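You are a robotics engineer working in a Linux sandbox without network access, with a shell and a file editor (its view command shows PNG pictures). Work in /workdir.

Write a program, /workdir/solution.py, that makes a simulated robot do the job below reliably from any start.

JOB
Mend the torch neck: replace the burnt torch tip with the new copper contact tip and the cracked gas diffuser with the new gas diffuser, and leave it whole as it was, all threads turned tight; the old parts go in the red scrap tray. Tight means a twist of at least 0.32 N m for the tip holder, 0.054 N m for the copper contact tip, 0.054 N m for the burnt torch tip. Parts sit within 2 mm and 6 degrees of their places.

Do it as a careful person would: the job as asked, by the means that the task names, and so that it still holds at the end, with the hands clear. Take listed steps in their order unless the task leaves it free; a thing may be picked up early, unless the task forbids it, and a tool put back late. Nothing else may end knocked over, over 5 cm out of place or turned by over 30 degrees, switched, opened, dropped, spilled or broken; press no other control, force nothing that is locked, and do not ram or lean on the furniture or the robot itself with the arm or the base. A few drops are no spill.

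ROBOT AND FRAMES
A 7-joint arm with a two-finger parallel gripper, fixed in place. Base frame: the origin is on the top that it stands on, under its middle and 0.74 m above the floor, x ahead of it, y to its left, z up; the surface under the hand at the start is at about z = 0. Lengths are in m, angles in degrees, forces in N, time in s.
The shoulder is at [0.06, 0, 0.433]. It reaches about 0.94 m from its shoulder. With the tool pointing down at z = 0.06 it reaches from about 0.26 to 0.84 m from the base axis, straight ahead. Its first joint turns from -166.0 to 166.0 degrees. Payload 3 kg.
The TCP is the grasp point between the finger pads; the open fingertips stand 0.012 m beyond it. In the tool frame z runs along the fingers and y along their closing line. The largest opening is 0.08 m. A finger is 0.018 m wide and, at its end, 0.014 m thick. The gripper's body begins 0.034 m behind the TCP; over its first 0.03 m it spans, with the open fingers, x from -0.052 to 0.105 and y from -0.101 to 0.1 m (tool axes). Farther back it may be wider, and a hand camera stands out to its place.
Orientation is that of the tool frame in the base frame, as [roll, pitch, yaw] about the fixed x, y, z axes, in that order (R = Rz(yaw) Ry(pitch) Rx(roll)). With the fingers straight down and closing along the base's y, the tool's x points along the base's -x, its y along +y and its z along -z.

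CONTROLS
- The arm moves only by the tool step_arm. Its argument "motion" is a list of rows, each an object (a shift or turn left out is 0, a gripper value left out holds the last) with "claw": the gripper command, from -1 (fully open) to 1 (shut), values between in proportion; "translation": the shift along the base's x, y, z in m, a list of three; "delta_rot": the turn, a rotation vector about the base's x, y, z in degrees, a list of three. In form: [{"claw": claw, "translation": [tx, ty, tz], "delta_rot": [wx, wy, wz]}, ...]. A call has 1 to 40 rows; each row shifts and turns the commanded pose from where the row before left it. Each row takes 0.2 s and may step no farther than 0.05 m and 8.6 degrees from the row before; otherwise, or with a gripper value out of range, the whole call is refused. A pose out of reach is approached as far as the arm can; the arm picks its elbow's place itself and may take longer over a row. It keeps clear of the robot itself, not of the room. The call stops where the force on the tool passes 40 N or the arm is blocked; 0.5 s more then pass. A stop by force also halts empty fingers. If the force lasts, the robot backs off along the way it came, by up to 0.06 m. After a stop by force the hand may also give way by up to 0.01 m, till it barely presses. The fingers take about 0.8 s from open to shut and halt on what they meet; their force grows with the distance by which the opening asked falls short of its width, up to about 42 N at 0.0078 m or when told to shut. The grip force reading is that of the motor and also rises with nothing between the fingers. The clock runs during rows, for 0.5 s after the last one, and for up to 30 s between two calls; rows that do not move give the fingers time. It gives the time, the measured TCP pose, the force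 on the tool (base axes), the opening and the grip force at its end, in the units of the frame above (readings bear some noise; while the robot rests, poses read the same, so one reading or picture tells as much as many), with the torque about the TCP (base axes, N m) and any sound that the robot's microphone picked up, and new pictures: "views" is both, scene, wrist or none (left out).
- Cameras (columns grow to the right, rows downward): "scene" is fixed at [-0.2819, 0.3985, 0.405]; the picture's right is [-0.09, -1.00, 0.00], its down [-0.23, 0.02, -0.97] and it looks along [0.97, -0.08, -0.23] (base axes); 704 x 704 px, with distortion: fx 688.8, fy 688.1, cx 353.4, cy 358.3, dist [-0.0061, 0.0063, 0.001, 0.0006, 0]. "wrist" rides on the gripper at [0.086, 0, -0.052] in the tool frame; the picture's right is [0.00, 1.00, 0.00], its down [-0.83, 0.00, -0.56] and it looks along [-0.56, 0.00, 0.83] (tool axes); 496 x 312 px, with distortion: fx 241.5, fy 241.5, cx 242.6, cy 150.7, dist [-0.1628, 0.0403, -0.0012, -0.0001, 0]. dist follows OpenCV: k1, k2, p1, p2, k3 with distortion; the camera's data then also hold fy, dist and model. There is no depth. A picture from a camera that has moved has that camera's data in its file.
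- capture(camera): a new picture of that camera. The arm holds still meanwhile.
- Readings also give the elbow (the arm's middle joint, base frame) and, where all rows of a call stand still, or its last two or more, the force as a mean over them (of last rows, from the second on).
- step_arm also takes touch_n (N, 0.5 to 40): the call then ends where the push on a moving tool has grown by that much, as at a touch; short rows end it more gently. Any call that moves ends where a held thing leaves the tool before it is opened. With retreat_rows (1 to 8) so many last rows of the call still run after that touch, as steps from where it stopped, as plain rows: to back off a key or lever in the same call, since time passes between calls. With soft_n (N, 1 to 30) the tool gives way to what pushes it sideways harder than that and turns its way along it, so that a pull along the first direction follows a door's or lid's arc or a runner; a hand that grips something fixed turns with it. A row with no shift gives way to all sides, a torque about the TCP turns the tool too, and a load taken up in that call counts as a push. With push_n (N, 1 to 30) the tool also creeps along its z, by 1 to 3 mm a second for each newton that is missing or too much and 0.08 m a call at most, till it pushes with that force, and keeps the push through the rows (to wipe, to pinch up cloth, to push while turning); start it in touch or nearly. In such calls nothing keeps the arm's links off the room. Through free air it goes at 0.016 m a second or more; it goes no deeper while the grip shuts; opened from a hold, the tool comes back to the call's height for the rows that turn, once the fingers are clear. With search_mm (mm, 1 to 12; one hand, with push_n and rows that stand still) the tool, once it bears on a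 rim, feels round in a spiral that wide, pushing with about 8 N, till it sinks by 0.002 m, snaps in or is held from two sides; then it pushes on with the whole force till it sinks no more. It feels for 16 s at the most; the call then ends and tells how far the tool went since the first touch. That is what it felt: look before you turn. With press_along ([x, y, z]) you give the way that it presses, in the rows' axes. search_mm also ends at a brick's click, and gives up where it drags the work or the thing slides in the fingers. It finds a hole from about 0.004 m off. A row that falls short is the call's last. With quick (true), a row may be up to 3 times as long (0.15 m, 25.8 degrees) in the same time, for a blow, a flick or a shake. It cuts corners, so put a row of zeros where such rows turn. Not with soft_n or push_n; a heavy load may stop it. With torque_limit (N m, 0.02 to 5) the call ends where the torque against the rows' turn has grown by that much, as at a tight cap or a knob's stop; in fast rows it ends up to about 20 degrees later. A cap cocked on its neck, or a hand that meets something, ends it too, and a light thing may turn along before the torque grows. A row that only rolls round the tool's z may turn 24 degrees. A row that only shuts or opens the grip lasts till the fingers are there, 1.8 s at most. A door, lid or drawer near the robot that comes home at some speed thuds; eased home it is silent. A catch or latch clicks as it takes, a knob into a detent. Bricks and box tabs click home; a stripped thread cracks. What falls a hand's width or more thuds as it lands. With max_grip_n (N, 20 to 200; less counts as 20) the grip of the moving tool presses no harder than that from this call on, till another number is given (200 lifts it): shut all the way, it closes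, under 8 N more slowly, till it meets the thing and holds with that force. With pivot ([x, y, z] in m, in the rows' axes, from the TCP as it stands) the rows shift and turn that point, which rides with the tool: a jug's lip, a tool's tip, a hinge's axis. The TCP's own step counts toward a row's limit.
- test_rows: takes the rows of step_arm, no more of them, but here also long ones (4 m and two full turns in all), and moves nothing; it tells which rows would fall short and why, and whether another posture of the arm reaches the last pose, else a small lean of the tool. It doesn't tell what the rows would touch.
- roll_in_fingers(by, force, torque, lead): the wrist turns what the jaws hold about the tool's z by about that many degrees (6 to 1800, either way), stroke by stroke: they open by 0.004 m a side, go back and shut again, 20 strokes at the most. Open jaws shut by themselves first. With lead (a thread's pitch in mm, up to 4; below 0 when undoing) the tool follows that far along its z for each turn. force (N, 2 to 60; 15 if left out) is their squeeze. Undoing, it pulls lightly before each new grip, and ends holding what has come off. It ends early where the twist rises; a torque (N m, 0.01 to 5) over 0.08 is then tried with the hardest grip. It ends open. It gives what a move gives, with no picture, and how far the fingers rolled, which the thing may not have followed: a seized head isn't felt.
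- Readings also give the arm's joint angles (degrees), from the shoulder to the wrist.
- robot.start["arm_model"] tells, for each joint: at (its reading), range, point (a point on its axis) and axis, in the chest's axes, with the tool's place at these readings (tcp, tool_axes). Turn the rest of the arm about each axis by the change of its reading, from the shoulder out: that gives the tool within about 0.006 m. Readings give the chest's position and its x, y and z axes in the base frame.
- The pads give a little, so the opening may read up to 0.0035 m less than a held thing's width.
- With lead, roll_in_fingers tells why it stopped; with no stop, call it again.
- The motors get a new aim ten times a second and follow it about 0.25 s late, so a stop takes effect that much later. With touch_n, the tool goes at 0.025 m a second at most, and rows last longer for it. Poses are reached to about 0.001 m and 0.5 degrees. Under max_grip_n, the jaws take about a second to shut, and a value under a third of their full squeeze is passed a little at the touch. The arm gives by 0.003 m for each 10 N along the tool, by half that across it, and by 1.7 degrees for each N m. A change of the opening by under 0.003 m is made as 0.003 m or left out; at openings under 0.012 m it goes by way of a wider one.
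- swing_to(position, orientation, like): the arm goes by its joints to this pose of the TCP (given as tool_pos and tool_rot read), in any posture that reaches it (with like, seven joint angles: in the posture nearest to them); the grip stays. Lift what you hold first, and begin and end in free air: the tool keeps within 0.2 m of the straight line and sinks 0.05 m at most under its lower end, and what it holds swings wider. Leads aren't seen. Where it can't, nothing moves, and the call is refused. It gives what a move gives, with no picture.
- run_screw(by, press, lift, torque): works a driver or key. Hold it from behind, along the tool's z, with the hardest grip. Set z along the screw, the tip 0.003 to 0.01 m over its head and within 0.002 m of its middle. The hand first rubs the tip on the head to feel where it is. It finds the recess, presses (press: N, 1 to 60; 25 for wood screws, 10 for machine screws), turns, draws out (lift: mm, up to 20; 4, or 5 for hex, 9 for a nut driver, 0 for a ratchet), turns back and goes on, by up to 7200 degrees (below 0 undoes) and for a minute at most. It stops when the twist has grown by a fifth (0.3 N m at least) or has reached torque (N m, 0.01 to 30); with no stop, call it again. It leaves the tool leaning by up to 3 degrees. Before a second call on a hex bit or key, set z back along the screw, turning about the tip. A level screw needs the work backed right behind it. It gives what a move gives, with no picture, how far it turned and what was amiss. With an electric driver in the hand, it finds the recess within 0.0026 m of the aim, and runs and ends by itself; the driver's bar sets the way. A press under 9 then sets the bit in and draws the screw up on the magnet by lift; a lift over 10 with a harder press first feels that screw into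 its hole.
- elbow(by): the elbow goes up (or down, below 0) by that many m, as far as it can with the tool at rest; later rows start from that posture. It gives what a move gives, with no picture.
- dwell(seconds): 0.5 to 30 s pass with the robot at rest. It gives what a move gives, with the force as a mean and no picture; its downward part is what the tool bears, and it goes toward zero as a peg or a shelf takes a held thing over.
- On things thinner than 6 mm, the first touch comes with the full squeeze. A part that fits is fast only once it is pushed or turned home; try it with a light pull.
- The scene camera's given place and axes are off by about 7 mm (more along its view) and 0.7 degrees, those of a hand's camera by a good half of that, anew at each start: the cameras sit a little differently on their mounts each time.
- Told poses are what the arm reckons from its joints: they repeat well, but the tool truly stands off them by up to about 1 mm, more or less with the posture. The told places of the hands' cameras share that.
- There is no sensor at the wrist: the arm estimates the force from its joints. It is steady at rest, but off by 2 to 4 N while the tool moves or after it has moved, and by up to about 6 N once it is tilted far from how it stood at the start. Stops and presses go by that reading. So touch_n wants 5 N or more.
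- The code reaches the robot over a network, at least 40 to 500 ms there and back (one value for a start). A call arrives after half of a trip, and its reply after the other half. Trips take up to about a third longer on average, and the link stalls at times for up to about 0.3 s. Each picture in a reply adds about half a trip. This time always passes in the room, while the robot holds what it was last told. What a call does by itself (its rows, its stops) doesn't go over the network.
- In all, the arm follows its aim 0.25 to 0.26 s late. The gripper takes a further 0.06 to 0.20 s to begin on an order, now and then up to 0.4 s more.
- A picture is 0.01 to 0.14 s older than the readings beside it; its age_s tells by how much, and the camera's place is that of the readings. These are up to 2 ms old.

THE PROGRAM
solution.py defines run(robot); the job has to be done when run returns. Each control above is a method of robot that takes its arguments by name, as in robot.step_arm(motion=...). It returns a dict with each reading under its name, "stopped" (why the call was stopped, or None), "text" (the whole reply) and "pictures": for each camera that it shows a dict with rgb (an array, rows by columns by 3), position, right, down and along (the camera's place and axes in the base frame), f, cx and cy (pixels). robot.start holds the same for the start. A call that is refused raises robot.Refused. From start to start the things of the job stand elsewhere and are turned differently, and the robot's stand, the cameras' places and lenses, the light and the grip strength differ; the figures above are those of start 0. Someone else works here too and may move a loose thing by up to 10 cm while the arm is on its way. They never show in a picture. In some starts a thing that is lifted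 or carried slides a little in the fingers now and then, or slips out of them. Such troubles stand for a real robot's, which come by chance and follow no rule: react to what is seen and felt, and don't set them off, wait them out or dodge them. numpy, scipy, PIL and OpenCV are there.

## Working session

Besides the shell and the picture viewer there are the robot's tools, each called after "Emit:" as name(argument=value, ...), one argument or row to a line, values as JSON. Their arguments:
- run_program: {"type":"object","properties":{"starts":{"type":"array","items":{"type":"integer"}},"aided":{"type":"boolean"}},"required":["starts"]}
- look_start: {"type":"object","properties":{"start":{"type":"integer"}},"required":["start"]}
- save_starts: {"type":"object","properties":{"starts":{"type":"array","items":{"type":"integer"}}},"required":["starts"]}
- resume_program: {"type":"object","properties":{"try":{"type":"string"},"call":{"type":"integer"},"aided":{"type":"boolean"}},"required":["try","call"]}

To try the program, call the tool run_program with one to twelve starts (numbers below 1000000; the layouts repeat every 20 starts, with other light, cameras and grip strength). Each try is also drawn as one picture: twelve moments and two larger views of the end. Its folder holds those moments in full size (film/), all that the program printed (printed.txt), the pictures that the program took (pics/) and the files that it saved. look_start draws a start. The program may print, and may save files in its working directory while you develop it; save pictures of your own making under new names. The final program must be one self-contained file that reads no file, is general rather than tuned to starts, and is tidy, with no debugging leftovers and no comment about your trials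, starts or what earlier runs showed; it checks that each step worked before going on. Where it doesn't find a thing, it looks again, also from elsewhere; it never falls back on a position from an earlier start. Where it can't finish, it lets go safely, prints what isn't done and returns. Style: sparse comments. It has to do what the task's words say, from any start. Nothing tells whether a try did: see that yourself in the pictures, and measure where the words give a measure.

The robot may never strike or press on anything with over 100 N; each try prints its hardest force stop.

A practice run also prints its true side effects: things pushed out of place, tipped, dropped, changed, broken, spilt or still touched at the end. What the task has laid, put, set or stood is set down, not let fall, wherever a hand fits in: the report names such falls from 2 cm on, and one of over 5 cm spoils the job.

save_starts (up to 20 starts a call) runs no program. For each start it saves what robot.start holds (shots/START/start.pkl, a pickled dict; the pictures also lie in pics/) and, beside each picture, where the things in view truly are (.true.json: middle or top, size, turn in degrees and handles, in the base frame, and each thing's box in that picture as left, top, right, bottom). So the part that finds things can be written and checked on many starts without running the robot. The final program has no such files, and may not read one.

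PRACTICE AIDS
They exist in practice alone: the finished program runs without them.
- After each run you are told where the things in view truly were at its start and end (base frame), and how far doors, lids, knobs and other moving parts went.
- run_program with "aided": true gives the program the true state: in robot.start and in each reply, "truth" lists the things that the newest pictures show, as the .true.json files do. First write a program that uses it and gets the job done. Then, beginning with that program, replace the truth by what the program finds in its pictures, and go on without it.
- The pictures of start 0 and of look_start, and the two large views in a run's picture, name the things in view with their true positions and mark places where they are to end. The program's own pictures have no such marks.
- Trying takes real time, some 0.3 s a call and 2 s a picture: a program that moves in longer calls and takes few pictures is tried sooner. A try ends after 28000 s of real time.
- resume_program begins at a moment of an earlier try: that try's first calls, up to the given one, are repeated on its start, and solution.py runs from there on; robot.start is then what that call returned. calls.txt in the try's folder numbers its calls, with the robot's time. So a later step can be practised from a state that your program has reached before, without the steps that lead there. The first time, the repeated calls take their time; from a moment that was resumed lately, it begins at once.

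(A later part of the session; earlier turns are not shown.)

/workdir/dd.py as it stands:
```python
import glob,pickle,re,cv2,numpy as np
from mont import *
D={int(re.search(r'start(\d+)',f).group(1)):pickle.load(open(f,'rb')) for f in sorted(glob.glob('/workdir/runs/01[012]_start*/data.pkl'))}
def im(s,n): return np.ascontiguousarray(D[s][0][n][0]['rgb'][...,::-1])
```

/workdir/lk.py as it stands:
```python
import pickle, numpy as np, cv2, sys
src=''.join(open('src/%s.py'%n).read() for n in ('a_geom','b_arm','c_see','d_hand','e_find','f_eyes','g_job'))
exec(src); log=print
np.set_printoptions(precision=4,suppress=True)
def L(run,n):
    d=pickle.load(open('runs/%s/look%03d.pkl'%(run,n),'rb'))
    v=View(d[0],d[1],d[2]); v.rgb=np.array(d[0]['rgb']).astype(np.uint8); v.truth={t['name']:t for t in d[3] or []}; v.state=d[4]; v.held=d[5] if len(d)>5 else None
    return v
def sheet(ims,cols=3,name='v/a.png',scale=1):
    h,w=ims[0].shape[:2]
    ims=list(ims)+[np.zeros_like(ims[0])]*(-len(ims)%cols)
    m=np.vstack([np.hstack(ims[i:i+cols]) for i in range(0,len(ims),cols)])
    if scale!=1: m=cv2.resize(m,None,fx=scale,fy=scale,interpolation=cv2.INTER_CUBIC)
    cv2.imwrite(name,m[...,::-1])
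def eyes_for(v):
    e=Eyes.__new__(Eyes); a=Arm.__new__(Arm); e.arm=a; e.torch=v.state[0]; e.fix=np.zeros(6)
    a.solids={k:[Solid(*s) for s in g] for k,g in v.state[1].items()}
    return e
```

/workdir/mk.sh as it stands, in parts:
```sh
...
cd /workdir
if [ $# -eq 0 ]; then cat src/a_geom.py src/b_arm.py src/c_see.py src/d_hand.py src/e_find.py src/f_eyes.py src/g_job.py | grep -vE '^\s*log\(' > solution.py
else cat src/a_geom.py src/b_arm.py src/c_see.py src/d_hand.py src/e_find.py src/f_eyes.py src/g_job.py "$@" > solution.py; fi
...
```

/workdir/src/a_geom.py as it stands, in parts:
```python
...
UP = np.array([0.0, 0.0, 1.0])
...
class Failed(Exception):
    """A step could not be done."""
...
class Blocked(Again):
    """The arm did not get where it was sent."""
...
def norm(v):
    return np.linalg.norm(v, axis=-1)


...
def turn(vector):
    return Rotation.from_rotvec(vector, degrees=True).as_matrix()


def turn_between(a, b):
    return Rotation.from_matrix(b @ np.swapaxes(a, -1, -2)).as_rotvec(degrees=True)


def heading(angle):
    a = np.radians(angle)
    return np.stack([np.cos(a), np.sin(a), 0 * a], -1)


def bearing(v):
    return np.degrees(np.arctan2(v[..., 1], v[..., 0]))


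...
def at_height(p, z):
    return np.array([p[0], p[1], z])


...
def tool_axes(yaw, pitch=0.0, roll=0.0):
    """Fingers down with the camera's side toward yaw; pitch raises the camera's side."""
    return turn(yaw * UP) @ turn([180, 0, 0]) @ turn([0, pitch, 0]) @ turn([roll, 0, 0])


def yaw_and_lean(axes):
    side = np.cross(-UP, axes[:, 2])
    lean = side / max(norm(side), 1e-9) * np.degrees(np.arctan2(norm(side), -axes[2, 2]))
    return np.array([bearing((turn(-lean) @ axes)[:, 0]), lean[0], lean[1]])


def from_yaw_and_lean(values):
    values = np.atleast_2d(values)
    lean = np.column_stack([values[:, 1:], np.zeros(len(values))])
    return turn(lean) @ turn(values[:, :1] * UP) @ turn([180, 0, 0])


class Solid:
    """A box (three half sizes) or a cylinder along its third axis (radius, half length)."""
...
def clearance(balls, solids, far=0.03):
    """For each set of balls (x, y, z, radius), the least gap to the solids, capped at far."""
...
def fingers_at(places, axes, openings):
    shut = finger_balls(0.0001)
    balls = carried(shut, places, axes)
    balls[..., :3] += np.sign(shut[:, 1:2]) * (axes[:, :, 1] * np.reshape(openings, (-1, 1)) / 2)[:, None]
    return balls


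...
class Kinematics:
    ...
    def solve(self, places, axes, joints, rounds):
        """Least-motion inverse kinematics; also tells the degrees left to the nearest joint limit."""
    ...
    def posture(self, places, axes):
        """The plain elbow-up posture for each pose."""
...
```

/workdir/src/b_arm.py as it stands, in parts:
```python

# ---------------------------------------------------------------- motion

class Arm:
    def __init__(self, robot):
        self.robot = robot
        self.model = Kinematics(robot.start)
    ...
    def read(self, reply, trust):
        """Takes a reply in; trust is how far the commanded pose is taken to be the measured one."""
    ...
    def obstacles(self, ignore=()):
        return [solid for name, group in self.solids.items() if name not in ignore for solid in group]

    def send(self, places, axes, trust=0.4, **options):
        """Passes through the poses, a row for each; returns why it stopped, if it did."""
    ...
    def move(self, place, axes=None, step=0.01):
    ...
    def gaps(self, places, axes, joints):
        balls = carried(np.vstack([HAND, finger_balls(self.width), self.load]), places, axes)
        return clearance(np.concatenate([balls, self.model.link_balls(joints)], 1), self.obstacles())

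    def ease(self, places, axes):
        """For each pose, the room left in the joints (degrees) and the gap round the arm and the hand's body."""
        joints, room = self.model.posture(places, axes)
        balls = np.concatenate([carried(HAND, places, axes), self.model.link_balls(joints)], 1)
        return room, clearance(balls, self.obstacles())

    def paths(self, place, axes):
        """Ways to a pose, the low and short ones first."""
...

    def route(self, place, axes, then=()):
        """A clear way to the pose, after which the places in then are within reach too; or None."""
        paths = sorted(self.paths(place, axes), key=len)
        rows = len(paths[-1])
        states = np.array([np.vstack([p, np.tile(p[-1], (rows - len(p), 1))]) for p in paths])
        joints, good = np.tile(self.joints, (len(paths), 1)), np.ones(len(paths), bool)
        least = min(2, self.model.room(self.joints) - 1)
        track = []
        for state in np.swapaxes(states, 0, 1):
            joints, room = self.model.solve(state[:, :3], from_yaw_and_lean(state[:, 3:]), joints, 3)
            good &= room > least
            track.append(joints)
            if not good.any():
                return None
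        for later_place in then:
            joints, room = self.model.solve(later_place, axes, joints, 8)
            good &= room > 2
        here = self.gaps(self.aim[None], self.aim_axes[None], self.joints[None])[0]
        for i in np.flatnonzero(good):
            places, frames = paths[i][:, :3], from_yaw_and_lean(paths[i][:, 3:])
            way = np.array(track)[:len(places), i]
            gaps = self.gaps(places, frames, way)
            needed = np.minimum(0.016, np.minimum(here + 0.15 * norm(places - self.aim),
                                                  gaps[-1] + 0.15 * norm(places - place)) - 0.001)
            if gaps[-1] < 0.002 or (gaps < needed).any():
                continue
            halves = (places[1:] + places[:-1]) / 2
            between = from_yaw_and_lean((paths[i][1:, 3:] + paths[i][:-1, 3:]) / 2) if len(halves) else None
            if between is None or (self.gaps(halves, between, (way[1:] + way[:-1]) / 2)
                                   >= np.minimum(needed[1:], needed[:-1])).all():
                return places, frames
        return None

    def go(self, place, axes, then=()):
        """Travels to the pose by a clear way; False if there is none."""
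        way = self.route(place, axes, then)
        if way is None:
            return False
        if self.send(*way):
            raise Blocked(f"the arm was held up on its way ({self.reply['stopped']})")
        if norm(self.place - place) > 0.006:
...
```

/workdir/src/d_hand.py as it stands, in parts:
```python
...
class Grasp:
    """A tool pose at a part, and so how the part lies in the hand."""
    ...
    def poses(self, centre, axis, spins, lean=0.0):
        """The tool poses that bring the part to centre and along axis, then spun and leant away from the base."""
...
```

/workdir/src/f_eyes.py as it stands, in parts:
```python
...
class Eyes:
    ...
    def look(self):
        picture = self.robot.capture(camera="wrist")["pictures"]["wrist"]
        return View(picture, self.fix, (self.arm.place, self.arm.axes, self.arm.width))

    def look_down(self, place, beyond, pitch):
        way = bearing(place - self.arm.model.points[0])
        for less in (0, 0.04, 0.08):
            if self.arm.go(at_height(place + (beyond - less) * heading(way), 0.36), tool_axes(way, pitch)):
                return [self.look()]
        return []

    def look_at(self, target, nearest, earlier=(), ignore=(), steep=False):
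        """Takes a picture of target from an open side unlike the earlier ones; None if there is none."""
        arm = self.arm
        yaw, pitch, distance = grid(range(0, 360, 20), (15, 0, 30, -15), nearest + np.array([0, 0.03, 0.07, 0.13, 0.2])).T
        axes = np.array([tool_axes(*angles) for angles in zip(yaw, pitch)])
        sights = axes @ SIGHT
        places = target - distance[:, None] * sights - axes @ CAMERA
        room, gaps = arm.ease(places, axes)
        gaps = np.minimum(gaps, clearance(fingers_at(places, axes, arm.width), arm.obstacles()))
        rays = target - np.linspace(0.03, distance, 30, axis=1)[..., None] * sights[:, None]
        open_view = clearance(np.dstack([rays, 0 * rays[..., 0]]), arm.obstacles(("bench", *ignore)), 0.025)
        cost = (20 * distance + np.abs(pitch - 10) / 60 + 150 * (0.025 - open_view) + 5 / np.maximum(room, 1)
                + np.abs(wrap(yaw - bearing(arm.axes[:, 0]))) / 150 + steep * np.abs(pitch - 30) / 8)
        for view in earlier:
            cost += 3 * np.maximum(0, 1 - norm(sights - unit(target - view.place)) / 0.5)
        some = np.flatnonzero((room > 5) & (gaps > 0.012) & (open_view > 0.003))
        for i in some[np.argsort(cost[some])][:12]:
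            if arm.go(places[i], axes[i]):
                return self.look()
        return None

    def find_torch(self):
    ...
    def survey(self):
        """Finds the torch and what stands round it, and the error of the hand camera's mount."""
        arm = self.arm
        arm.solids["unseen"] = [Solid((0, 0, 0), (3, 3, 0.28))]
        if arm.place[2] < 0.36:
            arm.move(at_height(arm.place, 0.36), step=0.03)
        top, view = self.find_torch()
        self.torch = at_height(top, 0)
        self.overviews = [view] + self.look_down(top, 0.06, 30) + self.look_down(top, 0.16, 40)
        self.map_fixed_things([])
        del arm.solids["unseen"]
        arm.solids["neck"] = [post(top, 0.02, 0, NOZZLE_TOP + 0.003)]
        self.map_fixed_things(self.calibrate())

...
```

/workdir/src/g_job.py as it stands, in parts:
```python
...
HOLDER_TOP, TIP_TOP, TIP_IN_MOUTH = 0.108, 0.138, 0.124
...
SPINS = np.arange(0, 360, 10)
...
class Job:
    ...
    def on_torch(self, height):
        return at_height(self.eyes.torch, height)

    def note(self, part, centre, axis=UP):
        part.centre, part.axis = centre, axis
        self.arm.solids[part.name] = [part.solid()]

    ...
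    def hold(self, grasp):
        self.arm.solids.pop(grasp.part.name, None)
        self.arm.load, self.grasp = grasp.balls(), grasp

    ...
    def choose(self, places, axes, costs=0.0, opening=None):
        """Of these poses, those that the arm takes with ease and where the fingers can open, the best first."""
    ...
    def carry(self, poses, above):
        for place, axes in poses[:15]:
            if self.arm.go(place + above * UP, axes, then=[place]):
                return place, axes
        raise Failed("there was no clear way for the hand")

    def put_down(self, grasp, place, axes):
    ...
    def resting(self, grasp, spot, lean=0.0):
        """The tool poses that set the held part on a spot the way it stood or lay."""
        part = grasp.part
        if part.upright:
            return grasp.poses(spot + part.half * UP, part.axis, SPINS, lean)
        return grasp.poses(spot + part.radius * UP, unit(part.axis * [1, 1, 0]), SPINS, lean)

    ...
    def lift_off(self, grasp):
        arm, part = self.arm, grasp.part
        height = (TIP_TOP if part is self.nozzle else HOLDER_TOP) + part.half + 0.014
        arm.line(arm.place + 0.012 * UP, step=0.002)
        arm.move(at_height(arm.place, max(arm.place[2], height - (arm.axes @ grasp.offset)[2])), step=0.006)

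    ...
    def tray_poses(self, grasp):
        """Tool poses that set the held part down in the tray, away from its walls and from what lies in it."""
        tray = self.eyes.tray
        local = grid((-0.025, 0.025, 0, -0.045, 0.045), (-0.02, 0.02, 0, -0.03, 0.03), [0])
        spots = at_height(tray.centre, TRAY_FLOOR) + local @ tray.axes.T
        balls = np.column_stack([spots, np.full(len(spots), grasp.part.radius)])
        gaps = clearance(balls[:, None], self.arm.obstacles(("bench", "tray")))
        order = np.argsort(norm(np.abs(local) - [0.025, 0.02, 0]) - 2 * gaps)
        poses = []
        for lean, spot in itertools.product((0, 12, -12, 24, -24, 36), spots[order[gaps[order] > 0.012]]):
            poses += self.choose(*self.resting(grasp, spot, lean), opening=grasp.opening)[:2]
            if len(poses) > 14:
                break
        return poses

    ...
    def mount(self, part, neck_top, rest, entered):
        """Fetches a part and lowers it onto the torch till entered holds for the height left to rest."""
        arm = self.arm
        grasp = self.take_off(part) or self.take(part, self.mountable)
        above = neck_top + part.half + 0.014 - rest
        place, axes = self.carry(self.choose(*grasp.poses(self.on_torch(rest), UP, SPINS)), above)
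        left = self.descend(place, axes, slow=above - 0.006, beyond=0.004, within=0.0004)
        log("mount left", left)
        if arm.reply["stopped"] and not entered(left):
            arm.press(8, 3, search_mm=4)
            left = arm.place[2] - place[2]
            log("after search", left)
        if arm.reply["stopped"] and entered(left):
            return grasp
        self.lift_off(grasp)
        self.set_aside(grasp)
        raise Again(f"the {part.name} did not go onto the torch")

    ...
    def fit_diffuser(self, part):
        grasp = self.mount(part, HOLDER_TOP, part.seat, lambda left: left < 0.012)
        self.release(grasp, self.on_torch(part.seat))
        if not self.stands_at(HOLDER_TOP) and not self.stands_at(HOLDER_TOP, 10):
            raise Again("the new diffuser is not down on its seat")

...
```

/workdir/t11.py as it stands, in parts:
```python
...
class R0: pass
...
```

```bash
cd /workdir && tail -32 runs/020_start19/log.txt | head -22 | cut -c1-190; echo; grep -v TRUE runs/020_start16/log.txt | tail -34 | head -26 | cut -c1-190
```

```text
  .125 >mount>take>locate>open_to t 368.5 [0.5001, 0.0492, 0.1499] [180, 0, -90] F [0.8, 1.3, 0.7] w 0.0704
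  .126 >locate>measure>look_at>go t 371.3 [0.6039, 0.1485, 0.0567] [180, -15, -100] F [1.8, -1.3, 0.7] w 0.0704
  look 23 [33, 47, -15, 113, -4, 30, -55]
  .128 >locate>measure>look_at>go t 374.0 [0.5979, 0.1203, 0.0658] [180, 15, -100] F [0.2, 1.2, 1.8] w 0.0704
  look 24 [-8, 43, 18, 124, 12, 11, -87]
  .130 >locate>measure>look_at>go t 378.0 [0.6135, 0.1191, 0.0628] [180, 0, -160] F [1.5, -0.1, 0.6] w 0.0704
  look 25 [27, 44, -12, 117, 24, 21, -25]
fit [0.5986 0.1193 0.0066] [-0.6978  0.7162  0.0073] 0.52 resting [0.5989 0.1197 0.0057] [-0.6925  0.7214  0.    ] 0.6511
 > measure new tip True [0.5989 0.1197 0.0057] [-0.6925  0.7214  0.    ] end True 12.9s
  .132 mount>take>hover>open_to t 385.6 [0.6136, 0.1194, 0.0631] [-180, 0, -160] F [1.3, -0.2, 0.5] w 0.0255
  .133 it_tip>mount>take>hover>go t 388.6 [0.5992, 0.1195, 0.0396] [180, 0, 134] F [1.0, -1.4, 0.3] w 0.0255
 > hover new tip off [ 0.    -0.     0.008] along [1. 0. 0.] open 0.025 4.9s
  look 26 [38, 50, -21, 116, 45, 22, 27]
 > still_there [ 0.0003 -0.0002  0.    ] 1.7s
  .135 ount>take>close_on>descend t 390.8 [0.5988, 0.1198, 0.0194] [180, 0, 134] F [1.0, -0.8, 0.7] w 0.0255
  .136 ount>take>close_on>descend t 392.8 [0.5989, 0.1196, 0.0142] [-180, 0, 134] F [0.3, -0.8, 0.3] w 0.0255
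  .137 p>mount>take>close_on>shut t 394.8 [0.5988, 0.1195, 0.0142] [-180, 0, 134] F [0.1, -0.9, 0.4] w 0.0103
     TRUE TIP [0.598, 0.12, 0.006] yaw 50.0 tilt 90
  .138 fit_tip>mount>take>move t 396.3 [0.5987, 0.1197, 0.0394] [-180, 0, 134] F [1.4, -0.3, 0.4] w 0.0103
     TRUE TIP [0.598, 0.12, 0.031] yaw 50.0 tilt 90 inhand err [ 0.7 -0.3  0.4]
  .139 ule>>run>finish>clear_hand t 407.9 [0.5989, 0.1198, 0.0794] [-180, 0, 134] F [0.6, -0.4, -0.5] w 0.0103
     TRUE TIP [0.598, 0.12, 0.071] yaw 50.0 tilt 90 inhand err [ 0.8 -0.5  0.4]

  .57 rap>bring_to_tray>carry>go t 229.3 [0.1885, 0.7661, 0.0756] [180, -1, 90] F [0.9, -0.5, -0.6] w 0.0108
  .58 rap>bring_to_tray>carry>go t 231.4 [0.1887, 0.7661, 0.0754] [-180, -1, 90] F [0.6, 0.2, -1.9] w 0.0108 out of reach, approached as far as the arm can: row 1
  look 15 [77, 75, 6, 51, -7, 54, -187]
tray 48737 0.9726 0.0021
  .60 g_to_tray>put_down>descend t 234.6 [0.1889, 0.7654, 0.0418] [-180, -1, 90] F [0.9, -0.3, -2.3] w 0.0108
  .61 g_to_tray>put_down>descend t 238.3 [0.1893, 0.7663, 0.0309] [-180, -1, 90] F [0.1, -0.6, 1.3] w 0.0108 stopped in row 14: TOUCH
  .62 own>release>let_go>open_to t 239.9 [0.189, 0.7649, 0.0309] [-180, -1, 90] F [0.0, 0.2, 0.2] w 0.0259
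  .63 t_down>release>let_go>move t 241.7 [0.1889, 0.7636, 0.0689] [-180, -1, 90] F [1.2, -1.9, -1.5] w 0.0259
  .64 scrap>in_tray>look_at>go t 244.2 [0.1826, 0.7742, 0.0973] [180, -30, 80] F [2.8, -1.4, -1.7] w 0.0259
  look 16 [79, 63, 2, 82, -10, 5, -171]
tray 29152 0.9287 0.005
in tray burnt tip [0.189  0.7585 0.0097] 0.9191
===== scrap
  .66 rip_on_torch>hover>open_to t 246.9 [0.1826, 0.774, 0.0967] [-180, -30, 80] F [2.4, -1.5, -1.6] w 0.0348
  .67 off>grip_on_torch>hover>go t 250.3 [0.1993, 0.6001, 0.132] [-180, 0, 60] F [0.6, -2.5, -0.9] w 0.0348
 > hover cracked diffuser off [ 0.    -0.     0.004] along [ 0.  0. -1.] open 0.035 2.5s
  .68 _on_torch>close_on>descend t 252.6 [0.1988, 0.5996, 0.1062] [-180, 0, 60] F [0.4, -1.3, -0.8] w 0.0348
  .69 ch>close_on>descend>settle t 253.8 [0.1987, 0.5995, 0.1062] [-180, 0, 60] F [0.4, -1.3, -0.9] w 0.0348
  .70 ch>close_on>descend>settle t 254.9 [0.1998, 0.6, 0.1062] [-180, 0, 60] F [0.3, -1.4, -1.1] w 0.0348
  .71 ch>close_on>descend>settle t 256.1 [0.1997, 0.6, 0.1062] [-180, 0, 60] F [0.3, -1.5, -1.1] w 0.0348
  .72 ch>close_on>descend>settle t 257.3 [0.1988, 0.5996, 0.1071] [-180, 0, 60] F [1.0, -1.1, -1.5] w 0.0348
  .73 _on_torch>close_on>descend t 259.7 [0.1999, 0.5992, 0.1008] [-180, 0, 60] F [2.1, -1.1, -0.4] w 0.0348
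  .74 rip_on_torch>close_on>shut t 261.9 [0.1999, 0.5993, 0.1009] [-180, 0, 60] F [2.0, -1.1, -0.4] w 0.02
  .75 scrap>take_off>lift_off t 264.4 [0.1996, 0.5994, 0.1127] [-180, 0, 60] F [-1.6, 0.2, -2.9] w 0.02
  .76 rap>take_off>lift_off>move t 266.2 [0.201, 0.5992, 0.1362] [-180, 0, 60] F [-0.1, -1.0, -2.1] w 0.02
  .77 ule>>run>finish>clear_hand t 273.7 [0.2013, 0.5992, 0.1763] [-180, 0, 60] F [0.8, 0.2, -3.0] w 0.02
```

```bash
cd /workdir && cat > t12.py <<'EOF'
from t11 import *
def resume(run,n,s,joints,place,rot):
    v=L(run,n); r=R0(); r.start=D[s][2]; j=Job(r); a=j.arm; e=j.eyes
    e.torch=v.state[0]; a.solids={k:[Solid(*x) for x in g] for k,g in v.state[1].items()}
    a.place=a.aim=np.array(place); a.axes=a.aim_axes=Rotation.from_euler('xyz',rot,degrees=True).as_matrix()
    a.joints=a.model.solve(a.place[None],a.axes[None],np.array([joints],float),20)[0][0]
    return j,a,e
if __name__=='__main__':
    j,a,e=resume('020_start19',26,19,[38, 50, -21, 116, 45, 22, 27],[0.5987, 0.1197, 0.0394],[180,0,134])
    p=j.new_tip; p.centre=np.array([0.5989,0.1197,0.0057]); p.axis=np.array([-0.6925,0.7214,0]); a.width=.0103
    g=Grasp(p,p.centre+.008*UP,a.axes,.025); j.hold(g)
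    print(a.model.low,a.model.high)
    pl,ax=g.poses(j.on_torch(TIP_IN_MOUTH),UP,SPINS)
    q,room=a.model.posture(pl,ax); _,gaps=a.ease(pl,ax)
    for i in range(len(pl)):
        if room[i]>-5: print(int(bearing(ax[i,:,2])),q[i].round(),room[i].round(),(1000*gaps[i]).round(), a.route(pl[i]+.017*UP,ax[i],[pl[i]]) is not None)
EOF
python t12.py
```

```text
[-164.  -99. -164.    6. -164.  -33. -209.] [164.  99. 164. 174. 164. 179. 119.]
133 [-28.  66.  18.  88.  26. 108.  27.] 33.0 30.0 False
143 [-21.  68.  15.  80.  22. 116.  25.] 31.0 30.0 False
153 [-15.  71.  12.  72.  18. 123.  21.] 28.0 30.0 False
163 [ -8.  74.   8.  66.  13. 129.  16.] 25.0 30.0 False
173 [ -2.  76.   5.  60.   8. 133.  10.] 23.0 30.0 False
-176 [  5.  77.   1.  58.   2. 135.   2.] 22.0 30.0 False
-166 [ 11.  77.  -3.  58.  -5. 135.  -6.] 22.0 30.0 False
-156 [ 18.  75.  -6.  63. -11. 131. -13.] 24.0 30.0 False
-146 [ 24.  72. -10.  69. -16. 126. -19.] 27.0 18.0 False
-136 [ 31.  70. -13.  76. -20. 119. -23.] 29.0 0.0 False
-126 [ 37.  67. -17.  84. -24. 112. -26.] 32.0 -8.0 False
-116 [ 44.  65. -20.  92. -28. 104. -28.] 34.0 -18.0 False
-106 [ 51.  63. -24. 100. -32.  95. -28.] 36.0 -27.0 False
-96 [ 59.  61. -28. 107. -35.  87. -28.] 38.0 -30.0 False
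-86 [ 68.  61. -33. 115. -38.  77. -28.] 38.0 -27.0 False
-76 [ 78.  64. -40. 122. -40.  66. -27.] 35.0 -17.0 False
-66 [ 91.  71. -48. 129. -37.  52. -28.] 28.0 -1.0 False
-56 [107.  86. -53. 137. -23.  34. -36.] 13.0 20.0 False
-46 [122. 102. -49. 143.   4.  20. -52.] -3.0 -11.0 False
-26 [ 102.  103.  -34.  129.  101.  -36. -145.] -4.0 -49.0 False
63 [-102.   95.   52.  140.   10.   26.   43.] 4.0 -15.0 False
73 [-86.  78.  51. 133.  32.  43.  30.] 21.0 3.0 False
83 [-71.  67.  44. 126.  40.  59.  26.] 32.0 30.0 False
93 [-60.  62.  37. 118.  40.  72.  27.] 37.0 30.0 False
103 [-50.  61.  31. 111.  37.  82.  28.] 38.0 30.0 False
113 [-42.  62.  26. 104.  34.  91.  28.] 37.0 30.0 False
123 [-35.  63.  22.  96.  30. 100.  28.] 36.0 30.0 False
```

```bash
cd /workdir && cat > t13.py <<'EOF'
from t12 import *
j,a,e=resume('020_start19',26,19,[38, 50, -21, 116, 45, 22, 27],[0.5987, 0.1197, 0.0394],[180,0,134])
p=j.new_tip; p.centre=np.array([0.5989,0.1197,0.0057]); p.axis=np.array([-0.6925,0.7214,0]); a.width=.0103
g=Grasp(p,p.centre+.008*UP,a.axes,.025); j.hold(g)
pl,ax=g.poses(j.on_torch(TIP_IN_MOUTH),UP,SPINS)
print(a.joints)
for i in (0,3,34):
    P,A=pl[i]+.017*UP,ax[i]
    print('end gap',a.gaps(P[None],A[None],a.model.posture(P[None],A[None])[0]), yaw_and_lean(A), yaw_and_lean(a.axes))
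    for path in list(a.paths(P,A))[18:24]:
        q=a.joints[None]; rooms=[]; Q=[]
        for st in path:
            q,room=a.model.solve(st[None,:3],from_yaw_and_lean(st[3:]),q,3); rooms.append(room[0]); Q.append(q[0])
        gs=a.gaps(path[:,:3],from_yaw_and_lean(path[:,3:]),np.array(Q))
        print(len(path),round(min(rooms)),q[0].round(),gs.min().round(4),gs.argmin()) if min(rooms)>-1e9 else print('inf')
EOF
python t13.py
```

```text
[ 38.1478  49.604  -20.8385 116.0611  45.1667  22.4521  27.38  ]
end gap [0.014] [134.      64.9268  62.3258] [134.   0.  -0.]
23 36 [  0.  63. -15.  87.  46. 122.  12.] 0.0093 0
23 36 [  0.  63. -15.  87.  46. 122.  12.] 0.0093 0
27 36 [ -1.  63. -14.  87.  46. 121.  12.] 0.0093 0
27 36 [ -1.  63. -14.  87.  46. 121.  12.] 0.0093 0
27 36 [  1.  63. -16.  87.  47. 122.  11.] 0.0093 0
27 36 [  1.  63. -16.  87.  47. 122.  11.] 0.0093 0
end gap [0.014] [164.      25.0654  86.4391] [134.   0.  -0.]
27 27 [  8.  72. -15.  67.  26. 134.   4.] 0.0093 0
65 -220 [ 32.  94. -63.  61.  56. 153. 339.] 0.0093 0
27 27 [  8.  72. -15.  67.  26. 134.   4.] 0.0093 0
65 -219 [ 33.  95. -64.  60.  57. 153. 338.] 0.0093 0
27 27 [  8.  72. -16.  67.  27. 134.   3.] 0.0093 0
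65 -221 [ 32.  92. -61.  61.  54. 151. 340.] 0.0093 0
end gap [0.014] [114.      82.328   36.3608] [134.   0.  -0.]
25 43 [ -3.  56. -15. 102.  59. 113.  12.] 0.0093 0
65 -122 [ -44.   60.   27.  105.   34.   91. -331.] 0.0093 0
27 43 [ -4.  56. -14. 102.  59. 112.  12.] 0.0093 0
65 -119 [ -49.   62.   33.  106.   29.   89. -328.] 0.0093 0
27 42 [ -2.  57. -17. 102.  60. 114.  12.] 0.0093 0
65 -125 [ -37.   57.   21.  105.   38.   94. -334.] 0.0002 45
```

```bash
cd /workdir && cat > t13.py <<'EOF'
from t12 import *
j,a,e=resume('020_start16',16,16,[79, 50, 2, 100, -10, 30, -150],[0.201, 0.5992, 0.1362],[180,0,60])
t=a.solids['tray'][0]; e.tray=Solid(at_height(t.centre,.015),(0.075, 0.055, 0.015),t.axes)
p=j.old_diffuser; j.note(p,j.on_torch(.1325)); a.width=.02
g=Grasp(p,p.centre+.004*UP,a.axes,.035); j.hold(g)
print(a.joints,{k:v[0].centre for k,v in a.solids.items()})
for lean in (0,12,24,36):
  for loc in ((-.025,.03,0),(-.025,-.03,0),(0,0,0),(.025,0,0)):
    spot=at_height(e.tray.centre,.004)+e.tray.axes@loc
    pl,ax=j.resting(g,spot,lean); room,gaps=a.ease(pl,ax); f=clearance(fingers_at(pl+.01*UP,ax,.035),a.obstacles(('bench',)))
    b=np.argmax(np.minimum(room/1000,np.minimum(gaps,f)))
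    print(lean,loc,spot,room.max().round(),'best',room[b].round(),gaps[b].round(4),f[b].round(4), (room>5).sum(),(gaps>.005).sum(),(f>.005).sum())
ps=j.tray_poses(g); print(len(ps),[a.route(p+.045*UP,x,[p]) is not None for p,x in ps])
EOF
python t13.py
```

```text
[  70.5021   38.3448    6.0849  110.9605   -7.331    31.049  -158.4091] {'bench': array([ 0. ,  0. , -0.5]), 'pedestal': array([-0.065,  0.   ,  0.05 ]), 'rack': array([0.1806, 0.3995, 0.008 ]), 'leaflet': array([0.3965, 0.7026, 0.1066]), 'stand': array([0.1993, 0.5997, 0.004 ]), 'tray': array([0.1888, 0.8105, 0.002 ]), 'wall': array([0.8243, 0.5943, 0.6   ]), 'neck': array([0.1993, 0.5997, 0.059 ]), 'new tip': array([0.2485, 0.2834, 0.0123]), 'new diffuser': array([0.3191, 0.3423, 0.01  ]), 'nozzle': array([0.0191, 0.5202, 0.039 ]), 'burnt tip': array([0.1893, 0.7663, 0.0239])}
0 (-0.025, 0.03, 0) [0.1588 0.7855 0.004 ] -inf best -inf 0.0086 -0.0038 0 36 2
0 (-0.025, -0.03, 0) [0.2188 0.7855 0.004 ] -inf best -inf -0.0052 -0.0038 0 12 2
0 (0, 0, 0) [0.1888 0.8105 0.004 ] -inf best -inf 0.0184 0.0115 0 36 26
0 (0.025, 0, 0) [0.1888 0.8355 0.004 ] -inf best -inf 0.0212 0.0115 0 36 36
12 (-0.025, 0.03, 0) [0.1588 0.7855 0.004 ] 19.0 best 19.0 0.011 0.0049 32 36 0
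12 (-0.025, -0.03, 0) [0.2188 0.7855 0.004 ] 12.0 best 12.0 0.0081 0.0049 32 6 0
12 (0, 0, 0) [0.1888 0.8105 0.004 ] -inf best -inf 0.0086 0.008 0 18 20
12 (0.025, 0, 0) [0.1888 0.8355 0.004 ] -inf best -inf 0.0071 0.0079 0 20 26
24 (-0.025, 0.03, 0) [0.1588 0.7855 0.004 ] 22.0 best 22.0 0.0023 -0.0007 31 2 0
24 (-0.025, -0.03, 0) [0.2188 0.7855 0.004 ] 20.0 best 18.0 -0.0004 -0.0009 32 0 0
24 (0, 0, 0) [0.1888 0.8105 0.004 ] 14.0 best 14.0 0.0043 0.0057 32 0 6
24 (0.025, 0, 0) [0.1888 0.8355 0.004 ] -inf best -inf -0.006 0.0049 0 0 6
36 (-0.025, 0.03, 0) [0.1588 0.7855 0.004 ] 21.0 best 6.0 -0.0021 -0.0038 32 0 0
36 (-0.025, -0.03, 0) [0.2188 0.7855 0.004 ] 19.0 best 2.0 -0.0295 -0.004 32 0 0
36 (0, 0, 0) [0.1888 0.8105 0.004 ] 15.0 best 4.0 -0.0164 -0.0017 31 0 4
36 (0.025, 0, 0) [0.1888 0.8355 0.004 ] 4.0 best 4.0 -0.007 0.0038 0 0 4
0 []
```

```bash
cd /workdir && python - <<'EOF'
p='src/g_job.py'; s=open(p).read()
s=s.replace('''itertools.product((0, 12, -12, 24, -24, 36), spots[order[gaps[order] > 0.012]]):
            poses += self.choose(*self.resting(grasp, spot, lean), opening=grasp.opening)[:2]''','''itertools.product((0, 10, -10, 20, -20, 30), spots[order[gaps[order] > 0.012]]):
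            poses += self.choose(*self.resting(grasp, spot + abs(lean) / 1800 * UP, lean), opening=grasp.opening)[:2]''')
s=s.replace("lambda left: left < 0.012)","lambda left: left < 0.018)")
s=s.replace("above = neck_top + part.half + 0.014 - rest","above = neck_top + part.half + 0.02 - rest")
s=s.replace("else HOLDER_TOP) + part.half + 0.014","else HOLDER_TOP) + part.half + 0.02")
open(p,'w').write(s)

p='src/b_arm.py'; s=open(p).read()
a=s.index("    def route(")
s=s[:a]+'''    def route(self, place, axes, then=()):
        """A clear way to the pose, after which the places in then are within reach too; or None."""
        paths = sorted(self.paths(place, axes), key=len)
        rows = len(paths[-1])
        states = np.array([np.vstack([p, np.tile(p[-1], (rows - len(p), 1))]) for p in paths])
        joints, good = np.tile(self.joints, (len(paths), 1)), np.ones(len(paths), bool)
        least, twist = min(2, self.model.room(self.joints) - 1), max(75, abs(self.joints[2]) + 5)
        track = [joints]
        for state in np.swapaxes(states, 0, 1):
            joints, room = self.model.solve(state[:, :3], from_yaw_and_lean(state[:, 3:]), joints, 3)
            good &= (room > least) & (np.abs(joints[:, 2]) < twist)
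            track.append(joints)
            if not good.any():
                return None
        for later_place in then:
            joints, room = self.model.solve(later_place, axes, joints, 8)
            good &= room > 2
        best, most = None, -np.inf
        for i in np.flatnonzero(good):
            places, frames = paths[i][:, :3], from_yaw_and_lean(paths[i][:, 3:])
            way = np.array(track)[:len(places) + 1, i]
            halves = np.vstack([[(self.aim + places[0]) / 2], (places[1:] + places[:-1]) / 2])
            before = np.vstack([[self.aim_axes], frames[:-1]])
            between = turn(turn_between(before, frames) / 2) @ before
            checked = np.vstack([[self.aim], halves, places])
            gaps = self.gaps(checked, np.vstack([[self.aim_axes], between, frames]),
                             np.vstack([way[:1], (way[1:] + way[:-1]) / 2, way[1:]]))
            if gaps[-1] < 0.002 or gaps.min() < min(0.008, gaps[0], gaps[-1]) - 0.001:
                continue
            wanted = np.minimum(gaps[0] + 0.15 * norm(checked - self.aim), gaps[-1] + 0.15 * norm(checked - place))
            slack = (gaps - np.minimum(wanted - 0.001, 0.016)).min()
            if slack > most:
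                best, most = (places, frames), slack
            if slack >= 0:
                break
        return best if most > -0.01 else None

    def swing(self, place, axes):
        """Goes by the joints to the plain posture at a pose high over the bench."""
        joints, room = self.model.posture(place[None], axes[None])
        if room[0] < 3 or min(self.place[2], place[2]) < HIGH - 0.01 or self.ease(place[None], axes[None])[1][0] < 0.02:
            return False
        try:
            self.read(self.robot.swing_to(position=place.tolist(), like=joints[0].tolist(),
                                          orientation=Rotation.from_matrix(axes).as_euler("xyz", degrees=True).tolist()), 1)
        except self.robot.Refused:
            return False
        return norm(self.place - place) < 0.01

    def untwist(self):
        """Rises and takes the plain posture, in the middle of the joints' ranges."""
        way = bearing(self.place)
        for place in (at_height(self.place, HIGH), at_height(0.5 * heading(way), HIGH)):
            if self.travel(place, self.axes) or self.travel(place, tool_axes(yaw_and_lean(self.axes)[0])):
                return self.swing(at_height(0.55 * heading(way), HIGH), tool_axes(way + 150))
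        return False

    def travel(self, place, axes, then=()):
        way = self.route(place, axes, then)
        if way is None:
            return False
        if self.send(*way):
            raise Blocked(f"the arm was held up on its way ({self.reply['stopped']})")
        if norm(self.place - place) > 0.006:
            self.aim, self.aim_axes = self.place, self.axes
            return False
        return True

    def go(self, place, axes, then=()):
        """Travels to the pose by a clear way; False if there is none."""
        if not self.travel(place, axes, then):
            return self.swing(place, axes)
        if abs(self.joints[2]) > 18 and self.axes[2, 2] < -0.7 and self.ease(place[None], axes[None])[0][0] > 3:
            self.read(self.robot.elbow(by=0.1), 1)
        return True

    def go_first(self, poses, above=0.0):
        """Travels to above the first of the poses that there is a way to, and gives it; None if there is none."""
        for untwisted in (False, True):
            for place, axes in poses:
                if self.go(place + above * UP, axes, [place]):
                    return place, axes
            if untwisted or not poses or not self.untwist():
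                return None
'''
s=s.replace('''# ---------------------------------------------------------------- motion
''','''# ---------------------------------------------------------------- motion

HIGH = 0.36

''')
open(p,'w').write(s)

p='src/g_job.py'; s=open(p).read()
s=s.replace('''        for place, axes in poses[:15]:
            if self.arm.go(place + above * UP, axes, then=[place]):
                return place, axes
        raise Failed("there was no clear way for the hand")
''','''        pose = self.arm.go_first(poses[:15], above)
        if pose is None:
            raise Failed("there was no clear way for the hand")
        return pose
''')
open(p,'w').write(s)

p='src/f_eyes.py'; s=open(p).read()
s=s.replace('''        for i in some[np.argsort(cost[some])][:12]:
            if arm.go(places[i], axes[i]):
                return self.look()
        return None
''','''        return self.look() if arm.go_first([(places[i], axes[i]) for i in some[np.argsort(cost[some])][:12]]) else None
''')
s=s.replace("heading(way), 0.36), tool_axes(way, pitch))","heading(way), HIGH), tool_axes(way, pitch))")
s=s.replace('''        if arm.place[2] < 0.36:
            arm.move(at_height(arm.place, 0.36), step=0.03)''','''        if arm.place[2] < HIGH:
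            arm.move(at_height(arm.place, HIGH), step=0.03)''')
open(p,'w').write(s)
EOF
python t13.py | tail -1; time python t12.py | cut -c1-80 | awk '{print $1,$NF}' | tr '\n' ' '; python t11.py
```

```text
16 [True, True, True, True, True, True, True, True, True, True, True, True, True, True, True, True]
[-164. 119.] 133 True 143 True 153 True 163 True 173 True -176 True -166 True -156 True -146 True -136 False -126 False -116 False -106 False -96 False -86 False -76 False -66 True -56 True -46 True -26 True 63 False 73 True 83 True 93 True 103 True 113 True 123 True 0 [4, 0] 150 [164, 211] [(16, 0), array([-25., -20.]), (16, 0), array([25., 20.])] tray r 0.77
3 [2, 1] 137 [395, 186] [(16, 0), array([-25., -20.]), (16, 0), array([25., 20.])] tray r 0.35
6 [3, 1] 149 [257, 235] [(16, 0), array([-25., -20.]), (16, 0), array([-25.,  30.])] tray r 0.83
11 [7, 1] 157 [97, 102] [(16, 0), array([-25., -20.]), (16, 0), array([25., 20.])] tray r 0.34
13 [72, 1] 129 [171, 81] [(16, 0), array([-25., -20.]), (16, 0), array([-25.,  30.])] tray r 0.82
14 [3, 2] 179 [238, 207] [(16, 0), array([-25., -20.]), (16, 0), array([25., 20.])] tray r 0.34
15 [2, 1] 175 [111, 269] [(16, 0), array([-25., -20.]), (16, 0), array([25., 20.])] tray r 0.80
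16 [6, 2] 152 [252, 289] [(15, 9), array([-25., -20.]), (16, 9), array([-25.,  30.])] tray r 0.83
18 [2, 0] 161 [137, 100] [(16, 0), array([-25., -20.]), (16, 0), array([-25.,  30.])] tray r 0.82
19 [2, 0] 197 [230, 306] [(16, 0), array([25., 20.]), (15, 0), array([45., -0.])] tray r 0.29
real	0m27.626s
user	0m24.724s
sys	0m3.143s
```

```bash
cd /workdir && awk '/===== fit_tip/,/mount left/' runs/020_start18/log.txt | grep -E "nudge|TRUE TIP|measure new|hover|close_on|still" | grep -v "look_at" | cut -c1-170 | head -60
```

```text
 > measure new tip True [0.6055 0.1263 0.0137] [-0.9842  0.177   0.    ] end False 48.9s
 > hover None 0.0s
 > hover None 0.0s
  .143 _tip>mount>take>nudge>shut t 402.1 [0.6054, 0.1249, 0.0879] [180, 0, 100] F [-1.5, -0.9, 0.2] w 0.0
  .144 it_tip>mount>take>nudge>go t 440.4 [0.5609, 0.138, 0.0449] [-180, -50, -32] F [-0.5, -3.0, 0.1] w 0.0
  .145 >take>nudge>descend>settle t 441.3 [0.5613, 0.137, 0.0443] [-180, -50, -32] F [-0.7, -2.6, -0.3] w 0.0
  .146 p>mount>take>nudge>descend t 442.6 [0.5614, 0.1368, 0.0302] [-180, -49, -33] F [-0.3, -2.3, -0.1] w 0.0
  .147 p>mount>take>nudge>descend t 444.7 [0.5619, 0.1364, 0.0238] [180, -49, -32] F [-0.5, -2.7, -0.2] w 0.0
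  .148 fit_tip>mount>take>nudge t 446.4 [0.566, 0.1377, 0.0238] [180, -49, -32] F [-0.8, -3.5, 0.1] w 0.0 stopped in row 5: TOUCH
  .149 _tip>mount>take>nudge>move t 447.7 [0.5635, 0.1372, 0.0443] [180, -49, -32] F [-0.7, -2.7, -0.1] w 0.0
 > measure new tip True [0.6055 0.1264 0.0137] [-0.9845  0.1754  0.    ] end False 27.7s
 > hover None 0.0s
 > hover None 0.0s
  .159 _tip>mount>take>nudge>shut t 482.6 [0.619, 0.1378, 0.0855] [180, 15, 40] F [-1.6, -1.8, -0.9] w 0.0
  .160 it_tip>mount>take>nudge>go t 514.0 [0.5608, 0.1361, 0.0451] [-180, -49, -32] F [0.2, -2.1, -0.4] w 0.0
  .161 p>mount>take>nudge>descend t 515.3 [0.5612, 0.137, 0.0295] [-180, -49, -32] F [-1.0, -2.5, 0.3] w 0.0
  .162 >take>nudge>descend>settle t 516.2 [0.5621, 0.1364, 0.0297] [-180, -49, -32] F [-1.2, -3.1, 0.2] w 0.0
  .163 >take>nudge>descend>settle t 517.1 [0.562, 0.1366, 0.0296] [-180, -49, -32] F [-1.1, -3.0, 0.3] w 0.0
  .164 >take>nudge>descend>settle t 518.0 [0.5615, 0.1371, 0.0306] [-180, -49, -32] F [-0.9, -2.8, -0.6] w 0.0
  .165 >take>nudge>descend>settle t 518.9 [0.5621, 0.1361, 0.0304] [-180, -49, -33] F [-1.5, -2.4, -0.3] w 0.0
  .166 p>mount>take>nudge>descend t 521.0 [0.562, 0.137, 0.0239] [-180, -49, -32] F [-0.7, -1.9, -0.1] w 0.0
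  .167 fit_tip>mount>take>nudge t 524.5 [0.6006, 0.146, 0.0237] [-180, -49, -32] F [-1.2, -3.3, -0.1] w 0.0
     TRUE TIP [0.623, 0.127, 0.014] yaw 73.0 tilt 90
  .168 _tip>mount>take>nudge>move t 525.6 [0.5983, 0.146, 0.0433] [-180, -49, -32] F [0.6, -2.5, -0.6] w 0.0
 > measure new tip True [0.6221 0.126  0.0137] [-0.9568  0.2906  0.    ] end False 15.9s
 > hover None 0.0s
 > hover None 0.0s
  .179 _tip>mount>take>nudge>shut t 558.1 [0.5971, 0.1688, 0.1112] [-180, 15, 120] F [-1.0, -0.7, -1.1] w 0.0
  .180 it_tip>mount>take>nudge>go t 581.1 [0.582, 0.1415, 0.0417] [180, -56, -50] F [-1.1, -2.3, -0.4] w 0.0
  .181 >take>nudge>descend>settle t 582.0 [0.5819, 0.1422, 0.0418] [180, -56, -50] F [-1.2, -2.6, -0.1] w 0.0
  .182 p>mount>take>nudge>descend t 583.3 [0.58, 0.142, 0.0308] [-179, -56, -50] F [-1.4, -1.8, 0.1] w 0.0
  .183 >take>nudge>descend>settle t 584.2 [0.5804, 0.1418, 0.0297] [-179, -56, -50] F [-1.9, -2.5, -0.1] w 0.0
  .184 p>mount>take>nudge>descend t 586.3 [0.5816, 0.142, 0.0235] [180, -56, -49] F [-0.6, -2.9, -0.8] w 0.0
  .185 fit_tip>mount>take>nudge t 589.8 [0.6201, 0.1459, 0.0234] [180, -56, -49] F [-1.6, -2.9, 0.9] w 0.0
     TRUE TIP [0.635, 0.123, 0.014] yaw 70.0 tilt 90
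  .186 _tip>mount>take>nudge>move t 591.2 [0.617, 0.1461, 0.043] [180, -56, -50] F [-1.2, -2.0, -1.1] w 0.0
 > measure new tip True [0.6341 0.1219 0.0137] [-0.944   0.3301  0.    ] end False 11.6s
 > hover None 0.0s
  .195 mount>take>hover>open_to t 610.8 [0.6546, 0.114, 0.0851] [-180, 15, -20] F [-0.4, -0.7, -0.7] w 0.0436
  .196 it_tip>mount>take>hover>go t 616.5 [0.6424, 0.1205, 0.0495] [180, -40, -169] F [-0.2, -1.2, 0.2] w 0.0436
 > hover new tip off [-0.001   0.0036  0.0135] along [0.6634 0.5    0.5567] open 0.044 5.4s
 > still_there [ 0.0011 -0.0004  0.    ] 1.6s
  .198 ount>take>close_on>descend t 618.5 [0.6429, 0.1196, 0.0306] [180, -40, -169] F [-2.0, 0.5, 0.9] w 0.0436
  .199 ount>take>close_on>descend t 620.4 [0.6437, 0.1198, 0.0247] [180, -40, -169] F [-2.1, -0.5, 0.4] w 0.0436
  .200 p>mount>take>close_on>shut t 622.3 [0.6464, 0.1204, 0.03] [180, -40, -169] F [0.9, -0.5, 10.9] w 0.0
     TRUE TIP [0.628, 0.125, 0.017] yaw 25.0 tilt 72
  .201 ke>close_on>let_go>open_to t 624.3 [0.6464, 0.1203, 0.0298] [180, -40, -169] F [-0.1, -0.8, 0.0] w 0.0442
     TRUE TIP [0.625, 0.131, 0.014] yaw 75.0 tilt 90
  .202 >take>close_on>let_go>move t 625.8 [0.6463, 0.1195, 0.0543] [180, -40, -169] F [-0.8, -1.0, 0.5] w 0.0442
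 > measure new tip True [0.6246 0.1297 0.0137] [-0.9657  0.2595  0.    ] end False 17.8s
 > hover None 0.0s
  .212 mount>take>hover>open_to t 655.9 [0.5997, 0.1725, 0.1111] [-180, 15, 120] F [-1.5, -1.2, -2.2] w 0.0521
  .213 it_tip>mount>take>hover>go t 661.1 [0.6247, 0.1304, 0.048] [180, -10, -95] F [-1.0, -0.7, -0.8] w 0.0521
 > hover new tip off [-0.0014  0.      0.0095] along [-0.171   0.9848 -0.0302] open 0.052 4.3s
 > still_there [-0.0006  0.0011  0.    ] 1.2s
  .215 ount>take>close_on>descend t 663.1 [0.6244, 0.1306, 0.0294] [180, -10, -95] F [-1.4, -0.7, 0.9] w 0.0521
  .216 ount>take>close_on>descend t 665.2 [0.6247, 0.131, 0.0231] [180, -10, -95] F [-0.9, -0.9, -0.7] w 0.0521
  .217 p>mount>take>close_on>shut t 667.1 [0.6247, 0.131, 0.0232] [180, -10, -95] F [-1.1, -0.9, -0.6] w 0.037
     TRUE TIP [0.624, 0.131, 0.038] yaw 75.0 tilt 89 inhand err [-0.4  0.2 -0.1]
     TRUE TIP [0.541, 0.28, 0.041] yaw 15.0 tilt 90 inhand err [-0.5  0.4 -0.6]
```

```bash
cd /workdir && grep -nE "look [0-9]+|measure new tip" runs/020_start18/log.txt | tail -32 | cut -c1-40 | tr '\n' ' '; python - <<'EOF'
from lk import *
sheet([L('020_start18',n).rgb for n in (23,24,25,26,27,28)])
EOF
```

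```text
194:  look 26 [2, 46, 13, 106, -23, 46,  199:  look 27 [36, 42, -18, 119, -7, 24, 202:  look 28 [16, 39, -2, 121, 4, 20, 9 204: > measure new tip True [0.6055 0.12 217:  look 29 [22, 39, -7, 120, 13, 21,  219:  look 30 [37, 40, -19, 128, -7, 6,  222:  look 31 [17, 44, -2, 106, -7, 43,  224: > measure new tip True [0.6055 0.12 240:  look 32 [12, 49, 2, 101, -4, 45, - 244:  look 33 [30, 42, -16, 117, 26, 24, 247:  look 34 [41, 38, -20, 123, -7, 20, 249: > measure new tip True [0.6221 0.12 263:  look 35 [14, 49, 2, 105, -32, 32,  266:  look 36 [-3, 50, 16, 101, -20, 47, 268:  look 37 [-5, 49, 15, 100, -6, 45,  270: > measure new tip True [0.6341 0.12 275:  look 38 [20, 70, -14, 64, 13, 87,  286:  look 39 [-4, 50, 17, 101, -21, 47, 290:  look 40 [23, 41, -9, 117, 14, 23,  292:  look 41 [40, 38, -20, 122, -8, 20, 294: > measure new tip True [0.6246 0.12 299:  look 42 [2, 48, 11, 109, -37, 31,  317:  look 43 [17, 52, 13, 101, -12, 45, 319:  look 44 [34, 43, -6, 128, -22, -6, 321:  look 45 [32, 42, -2, 121, 5, 18, 6 323: > measure new tip True [0.5355 0.27 327:  look 46 [40, 46, -7, 119, 18, 16,  350:  look 47 [43, 70, -15, 79, -47, 102 383:  look 48 [31, 29, 9, 139, -21, 13,  385:  look 49 [36, 41, 11, 109, -16, 62, 387:  look 50 [16, 28, 19, 139, -33, 16, 392:  look 51 [20, 31, 17, 139, -36, 14, 
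```

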